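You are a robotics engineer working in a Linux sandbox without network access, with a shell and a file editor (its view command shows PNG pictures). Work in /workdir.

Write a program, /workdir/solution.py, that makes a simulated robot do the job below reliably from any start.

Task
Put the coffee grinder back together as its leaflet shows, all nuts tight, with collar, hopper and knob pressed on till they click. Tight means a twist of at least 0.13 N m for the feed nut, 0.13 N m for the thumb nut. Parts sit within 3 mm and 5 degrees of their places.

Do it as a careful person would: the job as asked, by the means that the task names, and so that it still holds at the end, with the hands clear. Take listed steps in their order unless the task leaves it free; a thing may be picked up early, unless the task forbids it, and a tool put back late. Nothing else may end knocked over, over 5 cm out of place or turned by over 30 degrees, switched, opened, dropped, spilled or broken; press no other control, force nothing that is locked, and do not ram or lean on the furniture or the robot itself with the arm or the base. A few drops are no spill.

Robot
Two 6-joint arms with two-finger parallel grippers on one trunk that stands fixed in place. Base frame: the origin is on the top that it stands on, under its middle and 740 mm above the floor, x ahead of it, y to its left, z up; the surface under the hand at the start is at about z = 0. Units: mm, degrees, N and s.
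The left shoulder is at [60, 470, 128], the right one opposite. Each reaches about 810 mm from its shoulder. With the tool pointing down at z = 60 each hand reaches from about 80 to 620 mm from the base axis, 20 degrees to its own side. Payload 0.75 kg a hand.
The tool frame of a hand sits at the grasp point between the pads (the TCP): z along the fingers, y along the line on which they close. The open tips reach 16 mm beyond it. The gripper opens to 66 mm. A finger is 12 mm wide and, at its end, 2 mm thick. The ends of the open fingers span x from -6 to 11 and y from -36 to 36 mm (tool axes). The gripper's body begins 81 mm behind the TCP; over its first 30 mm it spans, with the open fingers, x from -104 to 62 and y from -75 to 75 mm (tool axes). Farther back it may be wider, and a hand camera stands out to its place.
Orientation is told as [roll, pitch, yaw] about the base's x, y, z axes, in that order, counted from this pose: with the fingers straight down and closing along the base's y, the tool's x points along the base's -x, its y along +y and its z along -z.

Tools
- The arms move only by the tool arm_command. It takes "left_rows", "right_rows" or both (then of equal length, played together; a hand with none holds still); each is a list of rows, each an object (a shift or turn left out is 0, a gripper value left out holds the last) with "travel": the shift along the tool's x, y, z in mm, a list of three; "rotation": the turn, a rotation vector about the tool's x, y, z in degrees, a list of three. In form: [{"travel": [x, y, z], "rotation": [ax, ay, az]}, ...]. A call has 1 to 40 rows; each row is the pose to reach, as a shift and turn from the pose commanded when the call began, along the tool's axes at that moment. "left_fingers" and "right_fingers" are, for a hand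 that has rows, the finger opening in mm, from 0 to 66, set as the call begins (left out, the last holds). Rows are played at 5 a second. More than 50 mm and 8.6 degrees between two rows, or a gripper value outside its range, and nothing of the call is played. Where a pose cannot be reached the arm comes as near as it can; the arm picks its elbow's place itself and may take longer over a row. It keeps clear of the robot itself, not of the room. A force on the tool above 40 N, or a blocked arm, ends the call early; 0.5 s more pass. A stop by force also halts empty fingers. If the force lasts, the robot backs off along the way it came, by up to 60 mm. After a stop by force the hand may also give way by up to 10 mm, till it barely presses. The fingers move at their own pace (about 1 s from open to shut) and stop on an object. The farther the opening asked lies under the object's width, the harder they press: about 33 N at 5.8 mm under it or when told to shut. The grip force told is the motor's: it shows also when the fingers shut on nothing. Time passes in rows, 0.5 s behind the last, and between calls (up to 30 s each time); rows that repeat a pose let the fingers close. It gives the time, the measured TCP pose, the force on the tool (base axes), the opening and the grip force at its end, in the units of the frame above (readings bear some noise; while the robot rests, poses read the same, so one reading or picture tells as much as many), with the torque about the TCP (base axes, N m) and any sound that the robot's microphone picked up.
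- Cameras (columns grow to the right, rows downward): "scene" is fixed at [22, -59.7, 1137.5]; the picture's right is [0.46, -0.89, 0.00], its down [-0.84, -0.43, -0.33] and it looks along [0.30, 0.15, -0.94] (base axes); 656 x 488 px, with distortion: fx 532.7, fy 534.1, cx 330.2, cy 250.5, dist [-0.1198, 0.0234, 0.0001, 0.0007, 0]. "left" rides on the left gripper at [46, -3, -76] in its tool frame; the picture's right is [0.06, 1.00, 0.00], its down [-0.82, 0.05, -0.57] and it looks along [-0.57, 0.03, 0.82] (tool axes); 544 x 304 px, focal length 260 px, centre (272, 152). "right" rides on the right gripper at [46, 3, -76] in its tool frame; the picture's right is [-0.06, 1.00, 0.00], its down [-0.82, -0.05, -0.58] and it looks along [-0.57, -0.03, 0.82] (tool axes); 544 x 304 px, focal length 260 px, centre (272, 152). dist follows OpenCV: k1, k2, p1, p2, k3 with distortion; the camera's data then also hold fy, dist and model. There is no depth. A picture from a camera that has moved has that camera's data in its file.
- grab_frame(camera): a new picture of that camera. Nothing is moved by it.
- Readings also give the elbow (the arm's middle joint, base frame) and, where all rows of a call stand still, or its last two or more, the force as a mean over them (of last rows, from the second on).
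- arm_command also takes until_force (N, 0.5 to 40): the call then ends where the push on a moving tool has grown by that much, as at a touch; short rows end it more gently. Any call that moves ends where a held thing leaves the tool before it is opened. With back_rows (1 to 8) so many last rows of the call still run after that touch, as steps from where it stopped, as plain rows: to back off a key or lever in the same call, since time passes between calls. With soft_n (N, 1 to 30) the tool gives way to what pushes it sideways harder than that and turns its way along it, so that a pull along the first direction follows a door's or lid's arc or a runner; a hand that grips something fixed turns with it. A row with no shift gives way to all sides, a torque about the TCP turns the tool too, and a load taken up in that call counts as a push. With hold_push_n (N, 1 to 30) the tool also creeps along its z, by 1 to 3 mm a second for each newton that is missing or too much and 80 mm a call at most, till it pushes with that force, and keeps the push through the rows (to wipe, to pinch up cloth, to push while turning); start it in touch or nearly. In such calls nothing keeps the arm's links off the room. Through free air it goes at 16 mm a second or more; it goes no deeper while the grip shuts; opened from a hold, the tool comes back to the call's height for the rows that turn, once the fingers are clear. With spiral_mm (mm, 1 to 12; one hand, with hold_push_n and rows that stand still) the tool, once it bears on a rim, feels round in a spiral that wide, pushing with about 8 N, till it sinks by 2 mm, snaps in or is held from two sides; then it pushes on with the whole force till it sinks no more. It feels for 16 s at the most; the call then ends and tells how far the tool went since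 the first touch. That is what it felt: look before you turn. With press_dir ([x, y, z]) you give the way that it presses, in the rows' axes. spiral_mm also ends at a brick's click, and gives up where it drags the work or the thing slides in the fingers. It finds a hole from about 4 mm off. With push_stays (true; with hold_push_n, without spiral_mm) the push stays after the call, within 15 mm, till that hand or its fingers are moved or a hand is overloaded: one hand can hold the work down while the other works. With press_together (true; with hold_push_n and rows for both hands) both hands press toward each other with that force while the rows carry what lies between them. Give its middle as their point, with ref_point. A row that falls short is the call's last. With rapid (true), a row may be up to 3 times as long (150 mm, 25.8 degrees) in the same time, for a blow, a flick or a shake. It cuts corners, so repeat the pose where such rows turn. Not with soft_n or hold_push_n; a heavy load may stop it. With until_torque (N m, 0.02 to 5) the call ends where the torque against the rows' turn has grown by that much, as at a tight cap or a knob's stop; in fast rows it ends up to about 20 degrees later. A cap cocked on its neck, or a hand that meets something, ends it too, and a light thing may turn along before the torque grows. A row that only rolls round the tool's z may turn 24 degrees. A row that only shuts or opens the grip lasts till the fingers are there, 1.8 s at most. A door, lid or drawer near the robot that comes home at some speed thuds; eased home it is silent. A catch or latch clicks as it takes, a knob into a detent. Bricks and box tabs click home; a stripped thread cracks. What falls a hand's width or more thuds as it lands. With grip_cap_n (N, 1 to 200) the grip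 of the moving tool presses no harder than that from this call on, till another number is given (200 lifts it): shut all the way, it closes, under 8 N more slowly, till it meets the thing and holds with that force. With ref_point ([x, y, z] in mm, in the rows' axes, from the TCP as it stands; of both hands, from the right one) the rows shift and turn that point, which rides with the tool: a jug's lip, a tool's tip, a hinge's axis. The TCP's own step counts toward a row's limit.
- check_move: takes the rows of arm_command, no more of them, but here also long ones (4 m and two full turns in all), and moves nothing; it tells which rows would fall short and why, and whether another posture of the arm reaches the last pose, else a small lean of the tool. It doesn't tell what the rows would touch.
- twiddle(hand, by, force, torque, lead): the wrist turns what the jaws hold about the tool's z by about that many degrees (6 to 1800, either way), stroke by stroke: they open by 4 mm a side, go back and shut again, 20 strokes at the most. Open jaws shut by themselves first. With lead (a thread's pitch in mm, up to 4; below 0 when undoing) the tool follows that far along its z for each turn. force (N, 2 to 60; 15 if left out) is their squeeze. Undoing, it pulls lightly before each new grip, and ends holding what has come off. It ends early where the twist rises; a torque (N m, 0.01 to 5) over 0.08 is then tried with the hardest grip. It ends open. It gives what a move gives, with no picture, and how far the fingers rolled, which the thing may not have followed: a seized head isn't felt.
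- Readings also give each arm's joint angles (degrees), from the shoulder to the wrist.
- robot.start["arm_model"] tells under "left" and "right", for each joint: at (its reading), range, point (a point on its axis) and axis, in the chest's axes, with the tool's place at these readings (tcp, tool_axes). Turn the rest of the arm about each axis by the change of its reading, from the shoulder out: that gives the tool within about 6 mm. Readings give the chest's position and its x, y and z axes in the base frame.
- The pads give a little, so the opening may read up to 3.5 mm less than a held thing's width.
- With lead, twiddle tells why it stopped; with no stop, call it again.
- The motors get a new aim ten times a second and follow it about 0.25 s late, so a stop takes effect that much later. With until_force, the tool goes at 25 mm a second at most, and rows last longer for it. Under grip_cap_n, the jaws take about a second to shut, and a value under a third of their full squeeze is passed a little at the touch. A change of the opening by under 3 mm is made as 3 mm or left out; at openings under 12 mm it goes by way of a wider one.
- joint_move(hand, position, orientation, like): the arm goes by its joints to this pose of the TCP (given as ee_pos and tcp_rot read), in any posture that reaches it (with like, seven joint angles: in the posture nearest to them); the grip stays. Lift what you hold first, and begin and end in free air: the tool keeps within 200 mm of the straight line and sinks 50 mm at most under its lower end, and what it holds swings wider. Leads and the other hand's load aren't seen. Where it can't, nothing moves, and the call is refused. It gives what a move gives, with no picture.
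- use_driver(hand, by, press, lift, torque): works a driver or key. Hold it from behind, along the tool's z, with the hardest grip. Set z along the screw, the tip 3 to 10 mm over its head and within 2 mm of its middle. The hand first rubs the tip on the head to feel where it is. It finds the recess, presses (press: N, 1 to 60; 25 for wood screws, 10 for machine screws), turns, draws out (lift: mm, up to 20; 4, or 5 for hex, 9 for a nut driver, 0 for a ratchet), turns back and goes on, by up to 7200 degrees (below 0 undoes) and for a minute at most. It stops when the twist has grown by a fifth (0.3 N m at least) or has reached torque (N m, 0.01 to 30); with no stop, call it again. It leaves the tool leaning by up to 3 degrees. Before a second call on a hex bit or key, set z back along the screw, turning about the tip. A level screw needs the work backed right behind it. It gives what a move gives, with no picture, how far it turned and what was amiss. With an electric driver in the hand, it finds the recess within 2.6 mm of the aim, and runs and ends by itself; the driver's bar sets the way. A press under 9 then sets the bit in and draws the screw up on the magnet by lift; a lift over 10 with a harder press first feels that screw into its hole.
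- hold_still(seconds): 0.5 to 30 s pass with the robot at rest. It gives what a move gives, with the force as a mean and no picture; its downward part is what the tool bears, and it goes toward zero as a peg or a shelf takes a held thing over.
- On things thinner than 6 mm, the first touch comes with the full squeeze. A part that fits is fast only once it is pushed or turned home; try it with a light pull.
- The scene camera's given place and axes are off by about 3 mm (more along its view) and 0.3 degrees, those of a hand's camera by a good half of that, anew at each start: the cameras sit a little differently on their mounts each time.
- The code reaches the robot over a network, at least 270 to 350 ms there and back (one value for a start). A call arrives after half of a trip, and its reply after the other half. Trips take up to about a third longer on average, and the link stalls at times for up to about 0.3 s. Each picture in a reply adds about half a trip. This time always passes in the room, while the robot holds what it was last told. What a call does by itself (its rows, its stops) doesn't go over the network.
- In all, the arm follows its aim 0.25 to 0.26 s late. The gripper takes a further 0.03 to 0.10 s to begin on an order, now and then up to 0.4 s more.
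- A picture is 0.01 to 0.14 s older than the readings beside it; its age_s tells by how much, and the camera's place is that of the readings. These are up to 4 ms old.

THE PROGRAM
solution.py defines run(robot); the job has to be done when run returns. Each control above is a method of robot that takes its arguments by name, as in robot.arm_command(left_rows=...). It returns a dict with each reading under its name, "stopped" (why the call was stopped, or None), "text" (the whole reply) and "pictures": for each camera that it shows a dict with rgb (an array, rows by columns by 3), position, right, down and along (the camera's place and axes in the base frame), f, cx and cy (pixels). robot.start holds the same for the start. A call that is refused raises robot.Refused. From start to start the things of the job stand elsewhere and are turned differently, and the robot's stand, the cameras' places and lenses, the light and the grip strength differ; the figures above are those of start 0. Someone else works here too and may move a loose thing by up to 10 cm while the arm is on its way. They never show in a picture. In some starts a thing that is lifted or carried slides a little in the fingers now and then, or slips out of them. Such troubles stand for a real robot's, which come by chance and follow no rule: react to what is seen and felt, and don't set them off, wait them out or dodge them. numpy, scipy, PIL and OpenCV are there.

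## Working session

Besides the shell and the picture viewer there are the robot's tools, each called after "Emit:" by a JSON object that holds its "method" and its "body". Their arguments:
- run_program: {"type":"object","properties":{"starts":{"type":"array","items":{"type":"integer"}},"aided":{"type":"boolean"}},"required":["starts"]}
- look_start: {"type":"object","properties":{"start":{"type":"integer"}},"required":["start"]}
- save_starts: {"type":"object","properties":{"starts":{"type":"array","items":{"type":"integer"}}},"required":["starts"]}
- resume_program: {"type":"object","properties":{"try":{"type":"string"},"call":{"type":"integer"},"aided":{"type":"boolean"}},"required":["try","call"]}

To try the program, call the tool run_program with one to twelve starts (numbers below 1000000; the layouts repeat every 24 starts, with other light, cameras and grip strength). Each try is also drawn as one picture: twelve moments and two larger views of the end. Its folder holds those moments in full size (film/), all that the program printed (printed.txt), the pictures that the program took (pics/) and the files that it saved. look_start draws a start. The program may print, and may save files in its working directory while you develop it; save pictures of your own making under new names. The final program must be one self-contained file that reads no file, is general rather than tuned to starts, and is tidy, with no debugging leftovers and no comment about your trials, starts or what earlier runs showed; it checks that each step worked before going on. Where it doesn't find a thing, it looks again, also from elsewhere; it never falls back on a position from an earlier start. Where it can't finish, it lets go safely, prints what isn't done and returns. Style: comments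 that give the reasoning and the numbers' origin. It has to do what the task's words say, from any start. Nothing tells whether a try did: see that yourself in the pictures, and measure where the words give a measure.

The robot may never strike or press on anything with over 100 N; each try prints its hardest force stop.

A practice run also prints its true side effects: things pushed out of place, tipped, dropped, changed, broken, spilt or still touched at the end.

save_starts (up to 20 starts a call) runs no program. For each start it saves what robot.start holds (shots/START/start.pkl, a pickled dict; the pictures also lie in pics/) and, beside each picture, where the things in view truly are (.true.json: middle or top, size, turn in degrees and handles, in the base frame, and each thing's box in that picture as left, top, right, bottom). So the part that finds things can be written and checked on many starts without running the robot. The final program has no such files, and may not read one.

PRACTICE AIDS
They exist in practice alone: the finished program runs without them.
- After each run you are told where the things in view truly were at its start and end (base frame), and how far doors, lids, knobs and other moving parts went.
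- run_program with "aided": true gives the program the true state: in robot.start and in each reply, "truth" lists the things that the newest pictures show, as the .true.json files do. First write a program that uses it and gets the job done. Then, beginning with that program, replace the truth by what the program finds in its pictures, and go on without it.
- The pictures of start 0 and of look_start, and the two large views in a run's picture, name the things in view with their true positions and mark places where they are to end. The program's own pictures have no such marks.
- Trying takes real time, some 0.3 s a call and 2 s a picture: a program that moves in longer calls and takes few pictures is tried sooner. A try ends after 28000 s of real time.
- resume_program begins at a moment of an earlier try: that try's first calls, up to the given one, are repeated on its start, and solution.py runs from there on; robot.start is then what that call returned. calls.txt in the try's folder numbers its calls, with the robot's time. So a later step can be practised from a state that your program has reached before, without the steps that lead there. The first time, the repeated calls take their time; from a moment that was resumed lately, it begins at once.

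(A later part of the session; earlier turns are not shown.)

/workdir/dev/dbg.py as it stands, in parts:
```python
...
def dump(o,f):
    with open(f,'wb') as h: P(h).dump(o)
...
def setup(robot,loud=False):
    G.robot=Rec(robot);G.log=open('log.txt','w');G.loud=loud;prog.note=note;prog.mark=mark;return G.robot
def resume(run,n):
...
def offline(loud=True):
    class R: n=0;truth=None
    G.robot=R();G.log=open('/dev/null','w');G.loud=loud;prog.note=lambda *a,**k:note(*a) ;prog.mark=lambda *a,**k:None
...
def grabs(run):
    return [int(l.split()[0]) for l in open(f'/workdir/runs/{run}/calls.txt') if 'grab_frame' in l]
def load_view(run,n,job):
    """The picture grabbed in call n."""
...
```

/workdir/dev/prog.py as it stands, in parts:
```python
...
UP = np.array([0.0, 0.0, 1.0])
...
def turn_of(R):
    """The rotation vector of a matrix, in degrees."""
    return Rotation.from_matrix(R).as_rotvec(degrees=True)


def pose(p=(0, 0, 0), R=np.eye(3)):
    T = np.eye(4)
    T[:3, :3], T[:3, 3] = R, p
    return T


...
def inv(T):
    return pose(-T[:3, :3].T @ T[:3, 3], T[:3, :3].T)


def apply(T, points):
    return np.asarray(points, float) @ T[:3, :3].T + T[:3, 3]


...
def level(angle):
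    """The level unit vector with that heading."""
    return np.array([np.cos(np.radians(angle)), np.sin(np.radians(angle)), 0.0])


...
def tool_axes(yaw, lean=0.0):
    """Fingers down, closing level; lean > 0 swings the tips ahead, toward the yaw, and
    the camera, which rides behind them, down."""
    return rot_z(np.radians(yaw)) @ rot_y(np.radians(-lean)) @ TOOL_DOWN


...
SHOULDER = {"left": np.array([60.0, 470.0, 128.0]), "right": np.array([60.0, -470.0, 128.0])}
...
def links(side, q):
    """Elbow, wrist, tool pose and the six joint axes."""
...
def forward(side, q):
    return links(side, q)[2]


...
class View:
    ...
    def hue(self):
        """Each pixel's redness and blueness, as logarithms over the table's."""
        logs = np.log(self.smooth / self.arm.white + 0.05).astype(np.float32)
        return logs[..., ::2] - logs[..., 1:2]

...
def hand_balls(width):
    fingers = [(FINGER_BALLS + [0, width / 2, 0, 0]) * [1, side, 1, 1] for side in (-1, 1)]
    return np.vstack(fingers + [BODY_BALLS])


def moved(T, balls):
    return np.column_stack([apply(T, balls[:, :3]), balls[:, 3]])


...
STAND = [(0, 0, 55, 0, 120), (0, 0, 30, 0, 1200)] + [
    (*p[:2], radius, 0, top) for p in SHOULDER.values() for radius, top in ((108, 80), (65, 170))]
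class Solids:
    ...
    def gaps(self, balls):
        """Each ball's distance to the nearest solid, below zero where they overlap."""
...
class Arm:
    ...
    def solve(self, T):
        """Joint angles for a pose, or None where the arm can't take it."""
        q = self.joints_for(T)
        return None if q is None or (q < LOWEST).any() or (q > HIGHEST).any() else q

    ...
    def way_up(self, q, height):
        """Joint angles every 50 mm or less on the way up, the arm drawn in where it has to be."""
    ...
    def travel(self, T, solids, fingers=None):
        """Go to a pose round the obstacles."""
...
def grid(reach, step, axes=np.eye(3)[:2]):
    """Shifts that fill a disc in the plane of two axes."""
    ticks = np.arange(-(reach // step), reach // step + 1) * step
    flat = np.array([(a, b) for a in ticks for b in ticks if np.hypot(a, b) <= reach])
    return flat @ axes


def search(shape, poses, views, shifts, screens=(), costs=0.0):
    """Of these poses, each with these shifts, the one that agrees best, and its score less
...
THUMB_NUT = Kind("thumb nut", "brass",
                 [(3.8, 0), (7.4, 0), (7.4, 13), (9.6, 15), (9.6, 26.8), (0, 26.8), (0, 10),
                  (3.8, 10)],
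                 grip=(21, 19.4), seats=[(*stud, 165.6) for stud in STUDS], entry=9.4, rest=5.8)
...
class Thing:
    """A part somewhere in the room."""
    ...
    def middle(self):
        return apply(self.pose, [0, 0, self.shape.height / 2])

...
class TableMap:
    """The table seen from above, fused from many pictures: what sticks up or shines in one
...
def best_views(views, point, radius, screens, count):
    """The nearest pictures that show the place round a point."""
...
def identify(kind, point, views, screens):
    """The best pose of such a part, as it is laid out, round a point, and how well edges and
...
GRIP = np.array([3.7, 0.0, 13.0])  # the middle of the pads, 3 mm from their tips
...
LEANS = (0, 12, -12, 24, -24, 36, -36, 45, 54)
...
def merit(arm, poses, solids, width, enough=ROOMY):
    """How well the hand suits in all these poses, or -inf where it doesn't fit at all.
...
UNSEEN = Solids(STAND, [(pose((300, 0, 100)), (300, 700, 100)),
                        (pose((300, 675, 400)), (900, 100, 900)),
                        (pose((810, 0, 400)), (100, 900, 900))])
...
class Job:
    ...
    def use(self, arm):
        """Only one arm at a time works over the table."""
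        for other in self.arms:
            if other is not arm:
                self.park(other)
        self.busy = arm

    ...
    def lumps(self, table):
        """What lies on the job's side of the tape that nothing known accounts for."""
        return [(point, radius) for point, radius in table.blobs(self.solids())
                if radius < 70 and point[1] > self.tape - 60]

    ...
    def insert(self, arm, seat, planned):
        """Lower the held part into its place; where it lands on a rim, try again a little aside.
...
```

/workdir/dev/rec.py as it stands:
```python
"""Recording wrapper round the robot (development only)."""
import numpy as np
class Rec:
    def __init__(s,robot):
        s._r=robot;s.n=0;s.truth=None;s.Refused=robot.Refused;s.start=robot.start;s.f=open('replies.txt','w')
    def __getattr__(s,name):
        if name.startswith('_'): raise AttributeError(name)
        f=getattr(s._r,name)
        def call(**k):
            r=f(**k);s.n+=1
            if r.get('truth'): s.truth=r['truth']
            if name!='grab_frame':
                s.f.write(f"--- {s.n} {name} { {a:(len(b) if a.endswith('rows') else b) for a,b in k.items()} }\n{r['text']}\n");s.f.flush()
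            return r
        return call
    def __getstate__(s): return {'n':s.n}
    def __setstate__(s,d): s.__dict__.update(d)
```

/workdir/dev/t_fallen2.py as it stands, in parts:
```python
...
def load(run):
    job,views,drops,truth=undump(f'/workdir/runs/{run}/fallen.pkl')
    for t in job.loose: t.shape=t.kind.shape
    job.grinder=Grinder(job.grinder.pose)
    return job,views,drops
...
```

```bash
cd /workdir; awk '/^--- 22[0-5] /{p=1} /^--- 226 /{p=0} p' runs/041_start17/replies.txt | grep -v "^right\|^chest\|torque\|gripper_force" | cut -c1-260; for s in 12 15; do echo == $s; grep -n "thumb nut" runs/041_start$s/log.txt | grep -v "inspect\|held\|hold\|rests" | cut -c1-150 | head -40; done
```

```text
--- 220 arm_command {'left_rows': 4}
t: 530.9
left_ee_pos: [148.2, 353.8, 37.5]
left_tcp_rot: [2.3, -25.6, 168.3]
left_wrist_force: [2.3, 0.1, 5.5]
left_gripper_width: 31.6
left_joint angles: [35.8, -10.0, 0.0, 146.1, 13.4, 67.1, -163.1]
left_elbow: [66.1, 466.0, 434.1]
left joints allow a turn about the tool's z of: [10.0, 0.0]
--- 221 arm_command {'left_rows': 4}
t: 531.9
left_ee_pos: [147.9, 353.9, 37.4]
left_tcp_rot: [2.3, -25.6, 168.4]
left_wrist_force: [1.7, -0.3, 5.8]
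left_gripper_width: 31.6
left_joint angles: [35.9, -9.9, 0.0, 146.1, 13.4, 67.1, -163.1]
left_elbow: [66.1, 466.0, 434.1]
left hand out of reach, approached as far as the arm can: row 1 (row 1: the arm would meet the robot's body; short by 3.0 mm and 0.0 degrees)
left joints allow a turn about the tool's z of: [10.0, 0.0]
--- 222 arm_command {'left_rows': 5}
t: 533.3
left_ee_pos: [146.4, 351.5, 35.4]
left_tcp_rot: [2.4, -25.1, 168.1]
left_wrist_force: [6.9, -3.7, -0.7]
left_gripper_width: 31.6
left_joint angles: [36.7, -10.0, 0.0, 146.5, 13.7, 66.1, -162.7]
left_elbow: [64.9, 465.9, 434.2]
left hand out of reach, approached as far as the arm can: row 3 (row 3: the arm would meet the robot's body; short by 11.0 mm and 2.0 degrees)
left joints allow a turn about the tool's z of: [10.0, 0.0]
--- 223 arm_command {'left_rows': 5}
t: 534.7
left_ee_pos: [146.4, 350.6, 36.4]
left_tcp_rot: [2.8, -24.4, 168.7]
left_wrist_force: [7.0, -5.7, -1.8]
left_gripper_width: 31.6
left_joint angles: [36.7, -10.8, 0.0, 146.8, 14.0, 65.7, -162.3]
left_elbow: [62.1, 469.0, 434.0]
left hand out of reach, approached as far as the arm can: row 3 (row 3: the arm would meet the robot's body; short by 12.0 mm and 2.0 degrees)
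left joints allow a turn about the tool's z of: [10.0, 0.0]
--- 224 arm_command {'left_rows': 5}
t: 536.1
left_ee_pos: [146.8, 351.7, 37.0]
left_tcp_rot: [2.6, -24.0, 169.2]
left_wrist_force: [6.7, -4.0, -3.0]
left_gripper_width: 31.6
left_joint angles: [36.5, -11.3, 0.0, 147.0, 13.7, 65.7, -161.8]
left_elbow: [60.0, 470.0, 434.0]
left hand out of reach, approached as far as the arm can: row 3 (row 3: the arm would meet the robot's body; short by 10.0 mm and 2.0 degrees)
left joints allow a turn about the tool's z of: [10.0, 0.0]
--- 225 arm_command {'left_rows': 3, 'left_fingers': 0.0}
t: 537.9
left_ee_pos: [146.7, 351.8, 36.8]
left_tcp_rot: [2.5, -23.9, 169.2]
left_wrist_force: [8.3, -3.6, -1.9]
left_mean force: [7.43, -3.81, -1.87]
left_gripper_width: 0.0
left_joint angles: [36.6, -11.4, 0.0, 147.0, 13.7, 65.6, -161.7]
left_elbow: [58.8, 470.0, 433.9]
left joints allow a turn about the tool's z of: [10.0, -330.0]
== 12
170:305 stage thumb nut left 19.37 -141.67 0 19.40 [197.7 123.2 9.6] 90
171:307 locate thumb nut 0.50 0.70 [0.0 -0.2 -0.1] 0.58 TRUE [1.3 1.0 0.5] tilt 90
178:323 stage thumb nut left 15.07 -80.00 -24 19.40 [300.0 360.0 0.0] 0
179:325 locate thumb nut 0.43 0.68 [1.6 1.6 -0.1] 0.79 TRUE [1.2 0.4 0.5] tilt 90
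185:340 fetch thumb nut left 9.87 9.87 330 0 9.95 -31.46
186:342 locate thumb nut 0.54 0.51 [-0.1 1.2 -0.1] 1.57 TRUE [-1.3 2.1 0.7] tilt 0
229:436 stage thumb nut right 17.73 57.63 0 19.40 [206.7 31.6 9.6] 90
230:439 locate thumb nut 0.57 0.78 [0.1 -0.3 0.1] 1.12 TRUE [2.9 2.6 0.3] tilt 90
236:457 stage thumb nut left 14.41 -120.00 -24 19.40 [300.0 360.0 0.0] 0
237:460 locate thumb nut 0.45 0.70 [-2.4 1.3 -0.0] 0.91 TRUE [2.8 0.5 0.4] tilt 90
243:476 fetch thumb nut left 9.92 9.92 330 0 9.95 -31.67
244:478 locate thumb nut 0.55 0.57 [0.1 1.6 -0.1] 1.56 TRUE [-1.5 0.9 0.7] tilt 0
288:561 MISHAP no hand can bring the thumb nut nearer
290:633 gone thumb nut 0.26
293:639 hunt thumb nut [474.0 213.0 6.0] 0.00
294:639 hunt thumb nut [477.0 171.0 6.0] 0.00
295:639 hunt thumb nut [474.0 252.0 6.0] 0.00
296:639 hunt thumb nut [474.0 135.0 6.0] 0.00
297:639 hunt thumb nut [429.0 114.0 6.0] 0.00
298:639 hunt thumb nut [423.0 288.0 6.0] 0.00
299:639 hunt thumb nut [396.0 114.0 6.0] 0.00
300:639 hunt thumb nut [507.0 288.0 6.0] 0.00
301:639 hunt thumb nut [531.0 120.0 6.0] 0.00
302:639 hunt thumb nut [558.0 237.0 6.0] 0.00
303:639 hunt thumb nut [513.0 99.0 6.0] -0.05
304:639 hunt thumb nut [348.0 114.0 6.0] 0.00
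305:639 hunt thumb nut [507.0 327.0 6.0] 0.00
306:639 hunt thumb nut [594.0 237.0 6.0] 0.00
307:639 hunt thumb nut [591.0 147.0 6.0] 0.00
308:639 hunt thumb nut [330.0 288.0 6.0] 0.00
309:639 hunt thumb nut [315.0 114.0 6.0] 0.00
310:639 hunt thumb nut [609.0 159.0 6.0] 0.00
311:639 hunt thumb nut [306.0 291.0 6.0] 0.00
312:639 hunt thumb nut [291.0 114.0 6.0] 0.00
313:639 hunt thumb nut [267.0 198.0 6.0] 0.00
314:639 hunt thumb nut [270.0 231.0 6.0] 0.00
315:639 hunt thumb nut [354.0 39.0 6.0] -0.08
316:639 hunt thumb nut [369.0 30.0 6.0] -0.08
317:639 hunt thumb nut [270.0 258.0 6.0] 0.00
318:639 hunt thumb nut [267.0 144.0 6.0] 0.00
== 15
193:428 stage thumb nut left 16.45 351.51 -12 19.40 [172.3 63.2 9.6] 90
194:430 locate thumb nut 0.49 0.71 [-0.3 0.3 0.0] 0.44 TRUE [0.0 -2.2 0.4] tilt 90
200:443 stage thumb nut left 14.94 -100.00 -24 19.40 [170.0 230.0 0.0] 0
201:446 locate thumb nut 0.50 0.74 [-2.5 1.8 0.0] 0.57 TRUE [-0.2 -2.3 0.4] tilt 90
207:462 fetch thumb nut left 9.78 9.78 300 0 9.93 -24.89
208:464 locate thumb nut 0.58 0.54 [1.0 1.0 -0.1] 0.48 TRUE [-1.5 -2.2 0.7] tilt 0
251:552 stage thumb nut right 7.45 -60.48 -36 19.40 [170.0 10.0 0.0] 0
252:555 locate thumb nut 0.47 0.74 [0.3 0.4 0.0] 0.92 TRUE [-1.4 -2.0 0.4] tilt 90
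258:571 fetch thumb nut left 9.87 9.84 285 0 9.93 -30.51
259:574 locate thumb nut 0.53 0.55 [-0.2 -1.7 -0.1] 2.11 TRUE [-0.5 -2.4 0.7] tilt 0
303:662 MISHAP no hand can bring the thumb nut nearer
306:730 MISHAP no hand can bring the thumb nut nearer
308:793 gone thumb nut 0.30
311:799 hunt thumb nut [285.0 24.0 6.0] 0.00
312:799 hunt thumb nut [315.0 27.0 6.0] 0.00
313:799 hunt thumb nut [237.0 75.0 6.0] 0.00
314:799 hunt thumb nut [267.0 18.0 6.0] 0.00
315:799 hunt thumb nut [234.0 102.0 6.0] 0.00
316:799 hunt thumb nut [231.0 126.0 6.0] 0.00
317:799 hunt thumb nut [363.0 30.0 6.0] 0.00
318:799 hunt thumb nut [288.0 -21.0 6.0] 0.00
319:799 hunt thumb nut [387.0 33.0 6.0] 0.00
320:799 hunt thumb nut [228.0 171.0 6.0] 0.00
321:799 hunt thumb nut [402.0 33.0 6.0] 0.00
322:799 hunt thumb nut [246.0 198.0 6.0] 0.00
323:799 hunt thumb nut [318.0 207.0 6.0] 0.00
324:799 hunt thumb nut [159.0 132.0 6.0] 0.21
325:799 hunt thumb nut [363.0 210.0 6.0] 0.00
326:799 hunt thumb nut [441.0 105.0 6.0] 0.00
327:799 hunt thumb nut [444.0 84.0 6.0] 0.00
328:799 hunt thumb nut [438.0 123.0 6.0] 0.00
329:799 hunt thumb nut [156.0 153.0 6.0] 0.19
330:799 hunt thumb nut [138.0 120.0 6.0] 0.10
331:799 hunt thumb nut [315.0 237.0 6.0] 0.00
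332:799 hunt thumb nut [435.0 159.0 6.0] 0.00
333:799 hunt thumb nut [120.0 129.0 6.0] 0.16
334:799 hunt thumb nut [303.0 258.0 6.0] 0.00
335:799 hunt thumb nut [429.0 201.0 6.0] 0.00
336:799 hunt thumb nut [123.0 159.0 6.0] 0.12
337:799 hunt thumb nut [321.0 -120.0 6.0] 0.00
```

```bash
cd /workdir; grep "examine\|hunt" runs/041_start12/log.txt | awk '$2=="examine" || $NF>0.2' | head -20; grep -A3 "^6[5-9][0-9] MARK again\|^7.. MARK again" runs/041_start12/log.txt | head; grep -l "out of reach" runs/03[4-9]*/replies.txt runs/041*/replies.txt; grep -h "out of reach" runs/03[4-9]*/replies.txt runs/041*/replies.txt | sed 's/row [0-9]*//g; s/[0-9.]* mm and [0-9.]* deg//g' | cut -c1-160 | sort | uniq -c
cat > /tmp/t3.py <<'EOF'
import sys; sys.path.insert(0,'/workdir/dev')
from dbg import *
import glob
offline()
for s in (9,10,12,13,14,15,16,17):
    run=f'041_start{s}'
    n=min(int(f[-8:-4]) for f in glob.glob(f'/workdir/runs/{run}/ck*.pkl'))
    job,_=resume(run,n)
    print(s,n,'tape',job.tape,[(t.middle.round(),round(t.tilt)) for t in job.loose if t.kind is THUMB_NUT],len(job.loose))
EOF
OMP_NUM_THREADS=1 python /tmp/t3.py
```

```text
639 hunt thumb nut [225.0 186.0 6.0] 0.39
639 hunt thumb nut [150.0 189.0 6.0] 0.22
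639 hunt thumb nut [123.0 222.0 6.0] 0.28
639 hunt thumb nut [108.0 189.0 6.0] 0.22
639 hunt thumb nut [282.0 516.0 6.0] 0.31
639 hunt thumb nut [438.0 -180.0 6.0] 0.26
639 hunt thumb nut [480.0 -180.0 6.0] 0.25
639 hunt thumb nut [384.0 -177.0 6.0] 0.25
639 hunt thumb nut [513.0 -180.0 6.0] 0.28
639 hunt thumb nut [528.0 -180.0 6.0] 0.28
639 hunt thumb nut [543.0 -180.0 6.0] 0.29
639 hunt thumb nut [558.0 -180.0 6.0] 0.27
639 hunt thumb nut [573.0 -180.0 6.0] 0.29
639 hunt thumb nut [606.0 -180.0 6.0] 0.30
639 hunt thumb nut [657.0 -180.0 6.0] 0.28
639 hunt thumb nut [681.0 -180.0 6.0] 0.35
639 hunt thumb nut [198.0 -174.0 6.0] 0.29
639 hunt thumb nut [448.0 168.0 0.0] 0.54
647 examine thumb nut [433.7 181.4 191.6] 4 0.06 [442.2 196.1 200.6] 90.20
647 hunt thumb nut [224.0 196.0 0.0] 0.40
655 MARK again
655 stage thumb nut left 12.78 97.06 -24 19.40 [300.0 360.0 0.0] 0
657 locate thumb nut 0.47 0.69 [0.0 -0.1 -0.0] 0.35 TRUE [0.5 1.6 0.6] tilt 90
663 shut 18.40 19.40 [0.3 0.7 0.7]
runs/041_start17/replies.txt
     26 left hand out of reach, approached as far as the arm can:  (: the arm would meet the robot's body; short by rees)
9 64 tape -318.0 [(array([97., 90., 10.]), 90), (array([231.,  -1.,  10.]), 90), (array([387., 143.,  10.]), 90)] 19
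10 64 tape -273.0 [(array([ 367., -145.,   10.]), 90), (array([324., -26.,  10.]), 90), (array([226., 219.,  10.]), 90)] 19
12 64 tape -177.0 [(array([374., -80.,  10.]), 90), (array([213., 119.,  10.]), 90), (array([ 689., -181.,   10.]), 90)] 19
13 64 tape -270.0 [(array([ 148., -271.,   10.]), 90), (array([100., 199.,  10.]), 90), (array([ 224., -181.,   10.]), 90)] 19
14 64 tape -273.0 [(array([242., 133.,  10.]), 90), (array([247.,   4.,  10.]), 90), (array([377., -89.,  10.]), 90)] 19
15 64 tape -321.0 [(array([130., -31.,  10.]), 90), (array([508., -73.,  10.]), 90), (array([ 693., -320.,   10.]), 90)] 19
16 64 tape -273.0 [(array([251., 215.,  10.]), 90), (array([ 137., -173.,   10.]), 90), (array([417., -98.,  10.]), 90)] 19
17 64 tape -321.0 [(array([ 330., -123.,   10.]), 90), (array([ 247., -116.,   10.]), 90), (array([ 250., -219.,   10.]), 90)] 19
```

```bash
cd /workdir; cat > dev/t_first.py <<'EOF'
from dbg import *
import glob
offline()
for run in sys.argv[1:]:
    n=min(int(f[-8:-4]) for f in glob.glob(f'/workdir/runs/{run}/ck*.pkl'))
    job,_=resume(run,n)
    views=[load_view(run,k,job) for k in grabs(run) if k<=n]
    old=job.loose;job.loose=[]
    table=TableMap(views);lumps=job.lumps(table);scr=[job.grinder.screen]
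    sites=[]
    for point,radius in lumps:
        near=best_views(views,point+5*UP,0.7*radius,scr,6)
        hues=table.hue[np.linalg.norm(table.cells-point,axis=2)<radius]
        kind=THUMB_NUT;shape=kind.shape
        if near:
            ok=abs(radius-8-shape.radius)<7+0.25*shape.height,(hues@shape.hue).max()>0.15*shape.hue@shape.hue
            if ok[1]:
                s,T=identify(kind,point,near,scr)
                if s>0.15: sites.append((round(s,2),point[:2].round().tolist(),round(radius),ok[0],Thing(kind,T).middle[:2].round().tolist(),len(near),round(np.linalg.norm(near[0].eye-point))))
    print(run,'tape',job.tape)
    for s in sorted(sites,reverse=True)[:8]: print('   ',s)
    sc=[]
    for t in old:
        near=best_views(views,t.middle,t.shape.radius,scr,6)
        sc.append((round(search(t.shape,[t.pose],near,grid(1,1),scr)[1],2),t.kind.name))
    print('  ',sorted(sc)[:6])
EOF
cd dev; (OMP_NUM_THREADS=1 python t_first.py 041_start12 041_start15 041_start9 041_start10 > /tmp/o1 &  OMP_NUM_THREADS=1 python t_first.py 041_start13 041_start14 041_start16 041_start17 > /tmp/o2; wait); cat /tmp/o1 /tmp/o2 | sed 's/np.float64//g;s/np.True_/T/g;s/np.False_/F/g'
```

```text
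041_start12 tape -177.0
    ((0.56), [372.0, -84.0], 22, T, [374.0, -81.0], 6, 358)
    ((0.43), [213.0, 117.0], 24, T, [213.0, 118.0], 6, 360)
    ((0.35), [228.0, 186.0], 23, T, [224.0, 184.0], 6, 363)
    ((0.28), [159.0, 147.0], 23, T, [159.0, 148.0], 6, 377)
    ((0.27), [699.0, -183.0], 18, T, [686.0, -183.0], 5, 464)
    ((0.27), [684.0, -183.0], 18, T, [686.0, -183.0], 5, 454)
    ((0.27), [126.0, 201.0], 23, T, [125.0, 196.0], 6, 397)
    ((0.25), [483.0, -180.0], 17, T, [498.0, -177.0], 6, 357)
   [((0.31), 'thumb nut'), ((0.48), 'thumb nut'), ((0.5), 'feed nut'), ((0.5), 'upper burr holder'), ((0.53), 'brush'), ((0.59), 'thumb nut')]
041_start15 tape -321.0
    ((0.51), [129.0, -30.0], 21, T, [130.0, -31.0], 6, 371)
    ((0.48), [507.0, -72.0], 24, T, [508.0, -74.0], 6, 388)
    ((0.35), [483.0, 126.0], 21, T, [483.0, 126.0], 6, 397)
    ((0.31), [699.0, -321.0], 20, T, [690.0, -318.0], 2, 501)
    ((0.31), [411.0, -312.0], 27, T, [411.0, -302.0], 6, 371)
    ((0.3), [135.0, 144.0], 24, T, [135.0, 146.0], 6, 383)
    ((0.16), [459.0, -321.0], 18, T, [448.0, -326.0], 6, 392)
   [((0.29), 'thumb nut'), ((0.49), 'thumb nut'), ((0.54), 'thumb nut'), ((0.58), 'brush'), ((0.58), 'feed nut'), ((0.58), 'lower burr')]
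041_start9 tape -318.0
    ((0.54), [99.0, 90.0], 25, T, [98.0, 90.0], 6, 412)
    ((0.51), [234.0, 3.0], 22, T, [231.0, -2.0], 6, 369)
    ((0.45), [387.0, 144.0], 21, T, [387.0, 142.0], 6, 360)
    ((0.35), [81.0, 285.0], 22, T, [81.0, 288.0], 6, 437)
    ((0.28), [699.0, -318.0], 18, T, [687.0, -314.0], 2, 500)
    ((0.28), [438.0, 375.0], 24, T, [440.0, 374.0], 6, 352)
    ((0.22), [657.0, -318.0], 17, T, [672.0, -315.0], 5, 469)
    ((0.21), [435.0, -321.0], 17, T, [441.0, -324.0], 6, 378)
   [((0.48), 'thumb nut'), ((0.55), 'thumb nut'), ((0.56), 'thumb nut'), ((0.58), 'upper burr holder'), ((0.61), 'feed nut'), ((0.62), 'brush')]
041_start10 tape -273.0
    ((0.56), [366.0, -144.0], 21, T, [368.0, -146.0], 6, 349)
    ((0.46), [324.0, -24.0], 24, T, [324.0, -26.0], 6, 375)
    ((0.45), [225.0, 219.0], 21, T, [225.0, 219.0], 6, 372)
    ((0.29), [87.0, 126.0], 21, T, [92.0, 126.0], 6, 400)
    ((0.28), [684.0, -273.0], 18, T, [690.0, -272.0], 4, 477)
    ((0.24), [579.0, -273.0], 15, T, [573.0, -273.0], 6, 407)
    ((0.23), [177.0, 342.0], 23, T, [174.0, 342.0], 6, 369)
    ((0.21), [552.0, -273.0], 18, T, [560.0, -274.0], 6, 392)
   [((0.51), 'thumb nut'), ((0.52), 'thumb nut'), ((0.57), 'thumb nut'), ((0.58), 'lower burr'), ((0.62), 'upper burr holder'), ((0.63), 'feed nut')]
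041_start13 tape -270.0
    ((0.56), [150.0, -270.0], 23, T, [147.0, -272.0], 6, 369)
    ((0.53), [102.0, 198.0], 21, T, [100.0, 200.0], 6, 405)
    ((0.46), [225.0, -177.0], 21, T, [224.0, -180.0], 6, 349)
    ((0.34), [489.0, 3.0], 22, T, [489.0, 5.0], 6, 390)
    ((0.2), [699.0, -270.0], 19, T, [688.0, -268.0], 6, 470)
    ((0.2), [108.0, 345.0], 19, T, [102.0, 348.0], 6, 391)
    ((0.17), [579.0, -273.0], 18, T, [572.0, -272.0], 6, 410)
    ((0.17), [195.0, -273.0], 16, T, [194.0, -272.0], 6, 357)
   [((0.52), 'thumb nut'), ((0.52), 'upper burr holder'), ((0.53), 'thumb nut'), ((0.56), 'lower burr'), ((0.59), 'thumb nut'), ((0.6), 'feed nut')]
041_start14 tape -273.0
    ((0.48), [246.0, 9.0], 21, T, [246.0, 4.0], 6, 364)
    ((0.47), [246.0, 135.0], 23, T, [243.0, 134.0], 6, 344)
    ((0.38), [378.0, -87.0], 22, T, [378.0, -88.0], 6, 356)
    ((0.32), [339.0, 201.0], 24, T, [338.0, 200.0], 6, 373)
    ((0.29), [699.0, -276.0], 17, T, [690.0, -273.0], 3, 490)
    ((0.29), [684.0, -276.0], 17, T, [690.0, -273.0], 3, 480)
    ((0.27), [588.0, 93.0], 25, T, [588.0, 92.0], 6, 437)
    ((0.23), [669.0, -276.0], 17, T, [684.0, -273.0], 4, 465)
   [((0.44), 'thumb nut'), ((0.47), 'lower burr'), ((0.48), 'thumb nut'), ((0.51), 'thumb nut'), ((0.57), 'brush'), ((0.57), 'upper burr holder')]
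041_start16 tape -273.0
    ((0.56), [252.0, 216.0], 25, T, [251.0, 214.0], 6, 374)
    ((0.49), [141.0, -168.0], 23, T, [138.0, -172.0], 6, 351)
    ((0.46), [417.0, -96.0], 23, T, [417.0, -98.0], 6, 360)
    ((0.34), [276.0, 498.0], 23, T, [278.0, 496.0], 6, 350)
    ((0.32), [276.0, 426.0], 23, T, [276.0, 420.0], 6, 349)
    ((0.26), [699.0, -279.0], 20, T, [690.0, -279.0], 3, 489)
    ((0.24), [495.0, -279.0], 17, T, [506.0, -282.0], 6, 374)
    ((0.24), [480.0, -279.0], 17, T, [494.0, -282.0], 6, 380)
   [((0.47), 'upper burr holder'), ((0.5), 'thumb nut'), ((0.56), 'thumb nut'), ((0.58), 'thumb nut'), ((0.59), 'feed nut'), ((0.6), 'lower burr')]
041_start17 tape -321.0
    ((0.53), [333.0, -123.0], 20, T, [330.0, -123.0], 6, 356)
    ((0.44), [249.0, -114.0], 21, T, [247.0, -116.0], 6, 352)
    ((0.41), [252.0, -216.0], 20, T, [249.0, -219.0], 6, 355)
    ((0.32), [339.0, 249.0], 20, T, [336.0, 249.0], 6, 370)
    ((0.28), [699.0, -321.0], 19, T, [692.0, -321.0], 4, 501)
    ((0.21), [267.0, 228.0], 24, T, [268.0, 219.0], 6, 373)
    ((0.18), [591.0, -324.0], 17, T, [576.0, -321.0], 6, 430)
    ((0.17), [606.0, -324.0], 17, T, [618.0, -321.0], 6, 438)
   [((0.43), 'thumb nut'), ((0.47), 'thumb nut'), ((0.5), 'lower burr'), ((0.53), 'die spring'), ((0.53), 'thumb nut'), ((0.6), 'upper burr holder')]
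```

```bash
cd /workdir; cat > solution.py <<'EOF'
import sys; sys.path.insert(0,'/workdir/dev')
from dbg import *
def run(robot):
    robot=setup(robot)
    job=Job(robot);rng=np.random.default_rng(0);out=[]
    stand=Solids(STAND)
    arm=job.left
    job.use(arm)
    arm.travel(pose((250,300,280),tool_axes(-40)),UNSEEN,34)
    while len(out)<500:
        if len(out)%3<2: p=SHOULDER['left']*[1,1,0]+rng.uniform(110,200)*level(rng.uniform(-110,60))
        else: p=rng.uniform(80,170)*level(rng.uniform(-40,100))
        p[2]=rng.uniform(6,45)
        R=tool_axes(rng.uniform(0,360),rng.choice(LEANS+(66,0,0)));T=pose(p-R@GRIP,R)
        m=merit(arm,[T,T@pose((0,0,-20)),T@pose((0,0,-45))],stand,34,100)
        if m==-np.inf: continue
        q=arm.solve(T);up=arm.way_up(q,150)
        path=list(np.linspace(arm.q,up[-1],8)[1:])+up[::-1][1:]
        start=inv(arm.read);rows=[]
        for k in path:
            s=start@forward('left',k);rows.append(dict(travel=s[:3,3].tolist(),rotation=turn_of(s[:3,:3]).tolist()))
        try: r=robot.check_move(left_rows=rows)
        except Exception as e: r=dict(text='EXC '+str(e))
        out.append((T,q,len(rows),r['text']))
    pickle.dump(out,open('probe.pkl','wb'))
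EOF
```

```text
(no output)
```

Emit:
{"method": "run_program", "body": {"starts": [17], "aided": true}}

```text
start 17: the program ran to its end; ended at 159 s after 502 calls; force stops 0; side effects: none; picture: runs/042_start17/film.png
truly, at the start (base frame, mm): grinder motor base middle [359.0, 30.0, 88.0], turned -89.0 degrees; thrust washer middle [335.0, 248.0, 4.0], turned 137.0 degrees; burr carrier middle [145.0, 359.0, 6.0], turned -75.0 degrees; lower burr middle [49.0, 186.0, 4.0], turned -119.0 degrees; die spring middle [352.0, 392.0, 8.0], turned 110.0 degrees; die spring middle [325.0, 446.0, 8.0], turned -178.0 degrees; upper burr holder middle [443.0, 291.0, 17.0], turned 79.0 degrees; bean guard middle [176.0, 18.0, 11.0], turned -39.0 degrees; hopper lid middle [585.0, -16.0, 15.0], turned 43.0 degrees; grounds spout middle [264.0, 221.0, 21.0], turned -2.0 degrees; cleaning brush middle [307.0, -180.0, 34.0], turned 44.0 degrees; dosing cup middle [362.0, -268.0, 28.0], turned -172.0 degrees; feed nut middle [366.0, 174.0, 13.0], turned 124.0 degrees; thumb nut middle [247.0, -219.0, 10.0], turned -122.0 degrees; thumb nut middle [327.0, -123.0, 10.0], turned -179.0 degrees; thumb nut middle [245.0, -116.0, 10.0], turned -41.0 degrees
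truly, at the end (base frame, mm): grinder motor base middle [359.0, 30.0, 88.0], turned -89.0 degrees; thrust washer middle [335.0, 248.0, 4.0], turned 137.0 degrees; burr carrier middle [145.0, 359.0, 6.0], turned -75.0 degrees; lower burr middle [49.0, 186.0, 4.0], turned -119.0 degrees; die spring middle [352.0, 392.0, 8.0], turned 110.0 degrees; die spring middle [325.0, 446.0, 8.0], turned -178.0 degrees; upper burr holder middle [443.0, 291.0, 17.0], turned 79.0 degrees; bean guard middle [176.0, 18.0, 11.0], turned -39.0 degrees; hopper lid middle [585.0, -16.0, 15.0], turned 43.0 degrees; grounds spout middle [264.0, 221.0, 21.0], turned -2.0 degrees; cleaning brush middle [307.0, -180.0, 34.0], turned 44.0 degrees; dosing cup middle [362.0, -268.0, 28.0], turned -172.0 degrees; feed nut middle [366.0, 174.0, 13.0], turned 124.0 degrees; thumb nut middle [247.0, -219.0, 10.0], turned -122.0 degrees; thumb nut middle [327.0, -123.0, 10.0], turned -179.0 degrees; thumb nut middle [245.0, -116.0, 10.0], turned -41.0 degrees
```

```bash
cd /workdir; cat > /tmp/t4.py <<'EOF'
import sys; sys.path.insert(0,'/workdir/dev')
from dbg import *
import re,collections
out=pickle.load(open('/workdir/runs/042_start17/probe.pkl','rb'))
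c=collections.Counter(re.sub(r'[-0-9.]+','#',t)[:230] for *_,t in out)
for k,v in c.most_common(12): print(v,repr(k))
EOF
python /tmp/t4.py
```

```text
433 'every row is in reach'
27 'left hand would fall short: row #, #, #, # (row #: joint # at its end (# is at the shoulder); short by # mm and # degrees; another posture of the arm reaches the last pose)'
20 "left hand would fall short: row # (row #: the arm would meet the robot's body; short by # mm and # degrees; no clear posture reaches the last pose from here; it does with the tool turned by [#, #, #] degrees about the base axes)"
7 "left hand would fall short: row # (row #: the arm would meet the robot's body; short by # mm and # degrees; another posture of the arm reaches the last pose)"
6 'left hand would fall short: row #, #, #, #, # (row #: joint # at its end (# is at the shoulder); short by # mm and # degrees; another posture of the arm reaches the last pose)'
2 'left hand would fall short: row #, #, #, #, #, # (row #: joint # at its end (# is at the shoulder); short by # mm and # degrees; another posture of the arm reaches the last pose)'
2 "left hand would fall short: row #, # (row #: the arm would meet the robot's body; short by # mm and # degrees; another posture of the arm reaches the last pose)"
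1 'left hand would fall short: row #, #, # (row #: joint # at its end (# is at the shoulder); short by # mm and # degrees; another posture of the arm reaches the last pose)'
1 'left hand would fall short: row #, #, #, # (row #: joint # at its end (# is at the shoulder); short by # mm and # degrees; no clear posture reaches the last pose from here; it does with the tool turned by [#, #, #] degrees about t'
1 'left hand would fall short: row #, #, #, #, # (row #: joint # at its end (# is at the shoulder); short by # mm and # degrees; no clear posture reaches the last pose from here; it does with the tool turned by [#, #, #] degrees abou'
```

```bash
cd /workdir; cat > /tmp/t4.py <<'EOF'
import sys; sys.path.insert(0,'/workdir/dev')
from dbg import *
import re,collections
out=pickle.load(open('/workdir/runs/042_start17/probe.pkl','rb'))
S=SHOULDER['left']
print([ (np.degrees(q).round(),t[:110]) for T,q,n,t in out if 'joint' in t][:4])
rows=[]
for T,q,n,t in out:
    if 'joint' in t: continue
    bad='body' in t;short=float(re.search(r'short by ([0-9.]+)',t).group(1)) if bad else 0
    b=moved(T,hand_balls(34));near=np.linalg.norm(T[:2,3]-S[:2])<np.linalg.norm(T[:2,3])
    g=[Solids([c]).gaps(b) for c in STAND[:4]]
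    lean=np.degrees(np.arcsin(-T[2,0]*-1))
    rows.append((near,bad,short,T,q,g,b))
    if bad:
        k=(g[3] if near else g[1]).argmin()
        print(near,short,T[:3,3].round(),'r',round(np.linalg.norm(T[:2,3]-S[:2]*near)),np.degrees(q).round(),[round(x.min()) for x in g],b[k].round(),hand_balls(34)[k,:3].round())
for near in (True,False):
    for i in ((2,3) if near else (0,1)):
        print(near,i,'ok',np.sort([r[5][i].min() for r in rows if r[0]==near and not r[1]])[:25].round())
EOF
python /tmp/t4.py
```

```text
[(array([-102.,    8.,  116.,    0.,   56.,  146.]), 'left hand would fall short: row 7, 8, 9, 10 (row 7: joint 6 at its end (1 is at the shoulder); short by 8.0 mm'), (array([  24.,  -17.,  148.,    0.,   50., -129.]), 'left hand would fall short: row 7, 8, 9, 10 (row 7: joint 6 at its end (1 is at the shoulder); short by 8.0 mm'), (array([-83.,  37.,  76.,   5.,  56., 159.]), 'left hand would fall short: row 7, 8, 9, 10 (row 7: joint 6 at its end (1 is at the shoulder); short by 5.0 mm'), (array([-76.,  49.,  68., -29., 109., 148.]), 'left hand would fall short: row 8, 9, 10 (row 8: joint 5 at its end (1 is at the shoulder); short by 8.0 mm an')]
True 6.0 [190. 426.  36.] r 138 [-19. -31. 158.   0.  53.   6.] [336, 361, 3, 9] [148. 439. 128.  19.] [ 44.  -6. -92.]
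True 9.0 [187. 553.  43.] r 152 [ 79.   4. 147. -34.  77. 160.] [506, 531, 7, 39] [100. 585. 108.  18.] [-10. -58. -97.]
True 30.0 [196. 398.  29.] r 154 [-28. -25. 156.   0.  49. -84.] [326, 351, 4, 12] [143. 422. 126.  18.] [ 10.  58. -97.]
True 27.0 [198. 406.  26.] r 153 [-36. -17. 152.  10.  54.  37.] [288, 313, 5, 36] [143. 385. 122.  18.] [ 10. -58. -97.]
True 8.0 [ 15. 340.  47.] r 138 [-109.  -33.  156.    0.   57.    7.] [186, 209, 6, 9] [ 29. 382. 139.  19.] [ 44.  -6. -92.]
True 9.0 [206. 533.  46.] r 159 [ 39. -27. 154. -15.  55. -76.] [460, 484, 8, 16] [141. 526. 139.  18.] [-10.  58. -97.]
True 6.0 [178. 580.  35.] r 161 [ 43. -25. 154.   0.  51. 125.] [450, 475, 9, 28] [122. 562. 132.  18.] [-10. -58. -97.]
True 9.0 [ 76. 281.  30.] r 190 [-120.   -6.  150.   39.   59. -141.] [156, 181, 15, 46] [ 33. 344. 115.  18.] [-10.  58. -97.]
True 33.0 [ 20. 332.  56.] r 144 [-117.  -25.  150.    9.   64.   36.] [196, 219, 4, 31] [-12. 381. 153.  18.] [ 10. -58. -97.]
True 18.0 [180. 372.  29.] r 155 [-70.  -4. 147.  26.  67.  26.] [201, 226, 11, 46] [107. 350. 113.  18.] [ 10. -58. -97.]
True 19.0 [144. 338.  22.] r 157 [-58. -23. 156.   0.  47.  99.] [227, 252, 4, 15] [112. 387. 119.  18.] [-10. -58. -97.]
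True 20.0 [ 73. 313.  20.] r 157 [-127.   11.  145.   33.   74. -164.] [166, 191, 10, 52] [-10. 354.  85.  18.] [-10.  58. -97.]
True 20.0 [222. 440.  47.] r 165 [ -61.   13.  145.   40.   82. -165.] [228, 253, 8, 46] [145. 373.  96.  18.] [-10.  58. -97.]
True 11.0 [212. 417.  48.] r 161 [-48. -23. 154.  27.  60.  56.] [267, 292, 9, 17] [147. 420. 141.  18.] [ 10. -58. -97.]
True 6.0 [ 34. 275.  35.] r 197 [-133.  -11.  153.   44.   56. -134.] [179, 204, 14, 41] [  7. 357. 107.  18.] [ 10.  58. -97.]
True 43.0 [ 11. 335.  52.] r 143 [-127.  -14.  146.   13.   70.   24.] [191, 215, 8, 48] [ -2. 366.  99.   8.] [ 19. -33. -43.]
True 12.0 [157. 600.  22.] r 162 [ 53. -22. 155.   0.  46. -59.] [506, 531, 5, 26] [107. 569. 119.  18.] [ 10.  58. -97.]
True 5.0 [207. 480.  47.] r 147 [ 25. -16. 148. -17.  67. 147.] [413, 435, 6, 38] [165. 530. 140.  18.] [-10. -58. -97.]
True 10.0 [222. 542.  39.] r 177 [  1. -32. 162.  32.  42. -81.] [425, 439, 6, 23] [147. 530. 123.  18.] [ 10.  58. -97.]
True 10.0 [141. 317.  49.] r 173 [-108.    3.  147.   40.   76. -157.] [168, 188, 13, 45] [ 52. 343. 114.  18.] [-10.  58. -97.]
True 39.0 [ 79. 332.  30.] r 139 [-115.    3.  145.   23.   74. -163.] [174, 194, 2, 45] [ 57. 355.  50.   5.] [-10.  31. -19.]
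True 4.0 [209. 468.  49.] r 149 [ -1. -30. 154.   0.  56. -39.] [397, 422, 5, 28] [165. 507. 146.  18.] [ 10.  58. -97.]
True 37.0 [176. 575.  21.] r 156 [ 27. -22. 157.  16.  48.  72.] [455, 480, 4, 14] [144. 518. 114.  18.] [-10. -58. -97.]
True 9.0 [116. 344.  57.] r 138 [-59. -24. 150.  -5.  66. -20.] [228, 252, 6, 30] [101. 363. 156.  19.] [ 44.   6. -92.]
True 18.0 [ 26. 336.  30.] r 138 [-121.   -0.  142.   12.   73. -168.] [177, 201, 12, 39] [ 27. 351. 161.  20.] [ -86.   10. -100.]
True 54.0 [146. 577.  38.] r 137 [ 87.  19. 137. -24.  88. 170.] [517, 542, 5, 48] [124. 567.  43.   3.] [ -5. -24.  -2.]
True 6.0 [184. 367.  45.] r 161 [ -40.  -26.  153.    0.   54. -106.] [292, 317, 11, 20] [135. 399. 142.  18.] [-10.  58. -97.]
True 6.0 [109. 301.  21.] r 176 [-46. -19. 158. -35.  46. -66.] [241, 266, 7, 19] [101. 377. 106.  18.] [-10.  58. -97.]
True 25.0 [159. 374.  17.] r 138 [-64.   1. 144.  15.  69.  14.] [206, 231, 5, 48] [140. 389.   9.   1.] [  8. -18.  16.]
True 2 ok [ 4.  4.  5.  6.  6.  6.  7.  7.  9.  9.  9.  9.  9. 10. 10. 10. 10. 11. 11. 11. 11. 11. 11. 11. 12.]
True 3 ok [ 9. 10. 10. 12. 13. 15. 16. 16. 17. 17. 17. 19. 20. 20. 20. 21. 22. 22. 23. 23. 23. 24. 24. 24. 24.]
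False 0 ok [ 3.  6.  6.  7.  8.  8.  9.  9. 10. 10. 11. 11. 11. 11. 12. 13. 13. 14. 15. 15. 16. 16. 17. 17. 17.]
False 1 ok [ 8. 17. 18. 19. 20. 20. 22. 23. 24. 26. 27. 27. 28. 29. 30. 30. 32. 33. 34. 34. 34. 35. 36. 36. 36.]
```

```bash
cd /workdir; cat > /tmp/t4.py <<'EOF'
import sys; sys.path.insert(0,'/workdir/dev')
from dbg import *
import re,collections
out=pickle.load(open('/workdir/runs/042_start17/probe.pkl','rb'))
S=SHOULDER['left'];D=[]
for T,q,n,t in out:
    if 'joint' in t or np.linalg.norm(T[:2,3]-S[:2])>250: continue
    bad='body' in t;short=float(re.search(r'short by ([0-9.]+)',t).group(1)) if bad else 0
    D.append((T,q,bad,short))
bad=np.array([d[2] for d in D]);short=np.array([d[3] for d in D]);print(len(D),bad.sum())
res=[]
# a ball on the hand at (x,|y|,z), a cylinder of radius R and height H, both as a gap threshold
for z in range(-200,20,10):
  for x in (-40,-20,0,20,40):
    for y in (0,20,35,50,65):
      P=np.array([apply(d[0],[[x,y,z],[x,-y,z]]) for d in D]);r=np.linalg.norm(P[...,:2]-S[:2],axis=2)
      for R in (0,40,70,90,110,130):
        for H in (0,30,50,70,90,130):
            o,u=r-R,P[...,2]-H
            g=np.where((o>0)&(u>0),np.hypot(o,u),np.maximum(o,u)).min(1)
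            th=g[bad].max();res.append(((g[~bad]<th).sum(),x,y,z,R,H,round(th),round(np.corrcoef(g[bad],short[bad])[0,1],2)))
for r in sorted(res)[:15]: print(r)
for R,H in ((108,80),(120,80),(108,95),(115,90),(125,70),(125,60),(135,50)):
    g=np.array([Solids([(*S[:2],R,0,H)]).gaps(moved(d[0],hand_balls(34))).min() for d in D]);th=g[bad].max();print(R,H,th,(g[~bad]<th).sum(),np.corrcoef(g[bad],short[bad])[0,1])
EOF
python /tmp/t4.py | sed 's/np.int64//g;s/np.float64//g'
```

```text
312 29
((64), 0, 20, -70, 70, 50, 105, (-0.13))
((67), 0, 20, -70, 90, 70, 79, (-0.03))
((68), 0, 20, -80, 90, 70, 85, (0.03))
((68), 0, 20, -70, 40, 30, 141, (-0.16))
((69), 0, 35, -60, 0, 30, 162, (-0.19))
((70), 0, 20, -70, 0, 30, 177, (-0.07))
((70), 0, 20, -70, 40, 50, 132, (-0.05))
((70), 0, 20, -70, 130, 90, 37, (-0.03))
((71), 0, 20, -70, 70, 70, 98, (0.03))
((71), 0, 35, -60, 40, 50, 118, (-0.16))
((72), 0, 0, -90, 90, 70, 103, (0.12))
((72), 0, 0, -90, 130, 90, 60, (0.09))
((72), 0, 20, -80, 0, 30, 183, (0.03))
((72), 0, 20, -70, 0, 0, 191, (-0.19))
((72), 0, 20, -70, 0, 50, 171, (0.02))
108 80 15.071672696262475 47 -0.4025829476607363
120 80 9.565705417741004 72 -0.41363191642602604
108 95 11.618488703593755 49 0.08597549552681989
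115 90 4.618488703593755 33 -0.1980881422452357
125 70 16.03977152414197 115 -0.487968144820036
125 60 19.492688446223177 126 -0.5430073956238335
135 50 11.819514859803803 117 -0.6210050064287137
```

```bash
cd /workdir; cat >> /tmp/t4.py <<'EOF'
print('--')
arm_balls=[]
for T,q,b,s in D:
    elbow,wrist,_,_=links('left',q)
    m=elbow+np.outer(np.linspace(0,1,7),wrist-elbow)
    B=np.vstack([np.column_stack([m,np.full(7,38.)]),moved(T,hand_balls(34))])*[1,1,1,1.3]
    arm_balls.append(B)
A=np.array(arm_balls);r=np.linalg.norm(A[...,:2]-S[:2],axis=2)
def g(R,H):
    o,u=r-R,A[...,2]-H
    return (np.where((o>0)&(u>0),np.hypot(o,u),np.maximum(o,u))-A[...,3]).min(1)
C={(R,H):g(R,H) for R in range(60,135,3) for H in range(20,200,6)}
res=[]
big=bad&(short>0)
for a,ga in C.items():
    if a[0]<100 or (ga[~bad]<0).sum()>50: continue
    for b,gb in C.items():
        if b[1]>a[1]:
            m=np.minimum(ga,gb);res.append(((m[big]>0).sum()*4+(m[~bad]<0).sum(),(m[big]>0).sum(),(m[~bad]<0).sum(),a,b))
for x in sorted(res)[:10]: print(x)
for x in sorted(x for x in res if x[1]==0)[:5]: print(x)
EOF
python /tmp/t4.py | sed 's/np.int64//g;s/np.float64//g' | sed -n '/^--/,$p'; python - <<'EOF'
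import json,glob,numpy as np
seen={}
for f in glob.glob('/workdir/shots/*/pics/*scene*.true.json')+glob.glob('/workdir/shots/*/*scene*.true.json'):
    j=json.load(open(f));j=j if isinstance(j,list) else j.get('things',j)
    for o in j:
        c=np.array(o.get('centre',o.get('middle')))
        d=min(np.linalg.norm(c[:2]-[60,470]),np.linalg.norm(c[:2]-[60,-470]))
        if d<165: seen[(o['name'],round(d))]=(f.split('/')[3],c.round().tolist())
for k,v in sorted(seen.items(),key=lambda x:x[0][1]): print(k,v)
EOF
```

```text
--
((28), (0), (28), (120, 20), (117, 86))
((29), (0), (29), (120, 26), (117, 86))
((30), (0), (30), (120, 32), (117, 86))
((31), (1), (27), (102, 20), (117, 86))
((31), (1), (27), (102, 26), (117, 86))
((31), (1), (27), (102, 32), (117, 86))
((31), (1), (27), (102, 38), (117, 86))
((31), (1), (27), (102, 44), (117, 86))
((31), (1), (27), (102, 50), (117, 86))
((31), (1), (27), (102, 56), (117, 86))
((28), (0), (28), (120, 20), (117, 86))
((29), (0), (29), (120, 26), (117, 86))
((30), (0), (30), (120, 32), (117, 86))
((32), (0), (32), (120, 38), (117, 86))
((32), (0), (32), (120, 44), (117, 86))
('grounds spout', 133) ('13', [109.0, 346.0, 21.0])
('die spring', 138) ('19', [125.0, 348.0, 8.0])
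('burr carrier', 140) ('17', [145.0, 359.0, 6.0])
('die spring', 141) ('7', [191.0, 419.0, 8.0])
('grounds spout', 148) ('19', [172.0, 374.0, 21.0])
('die spring', 154) ('19', [204.0, 416.0, 8.0])
```

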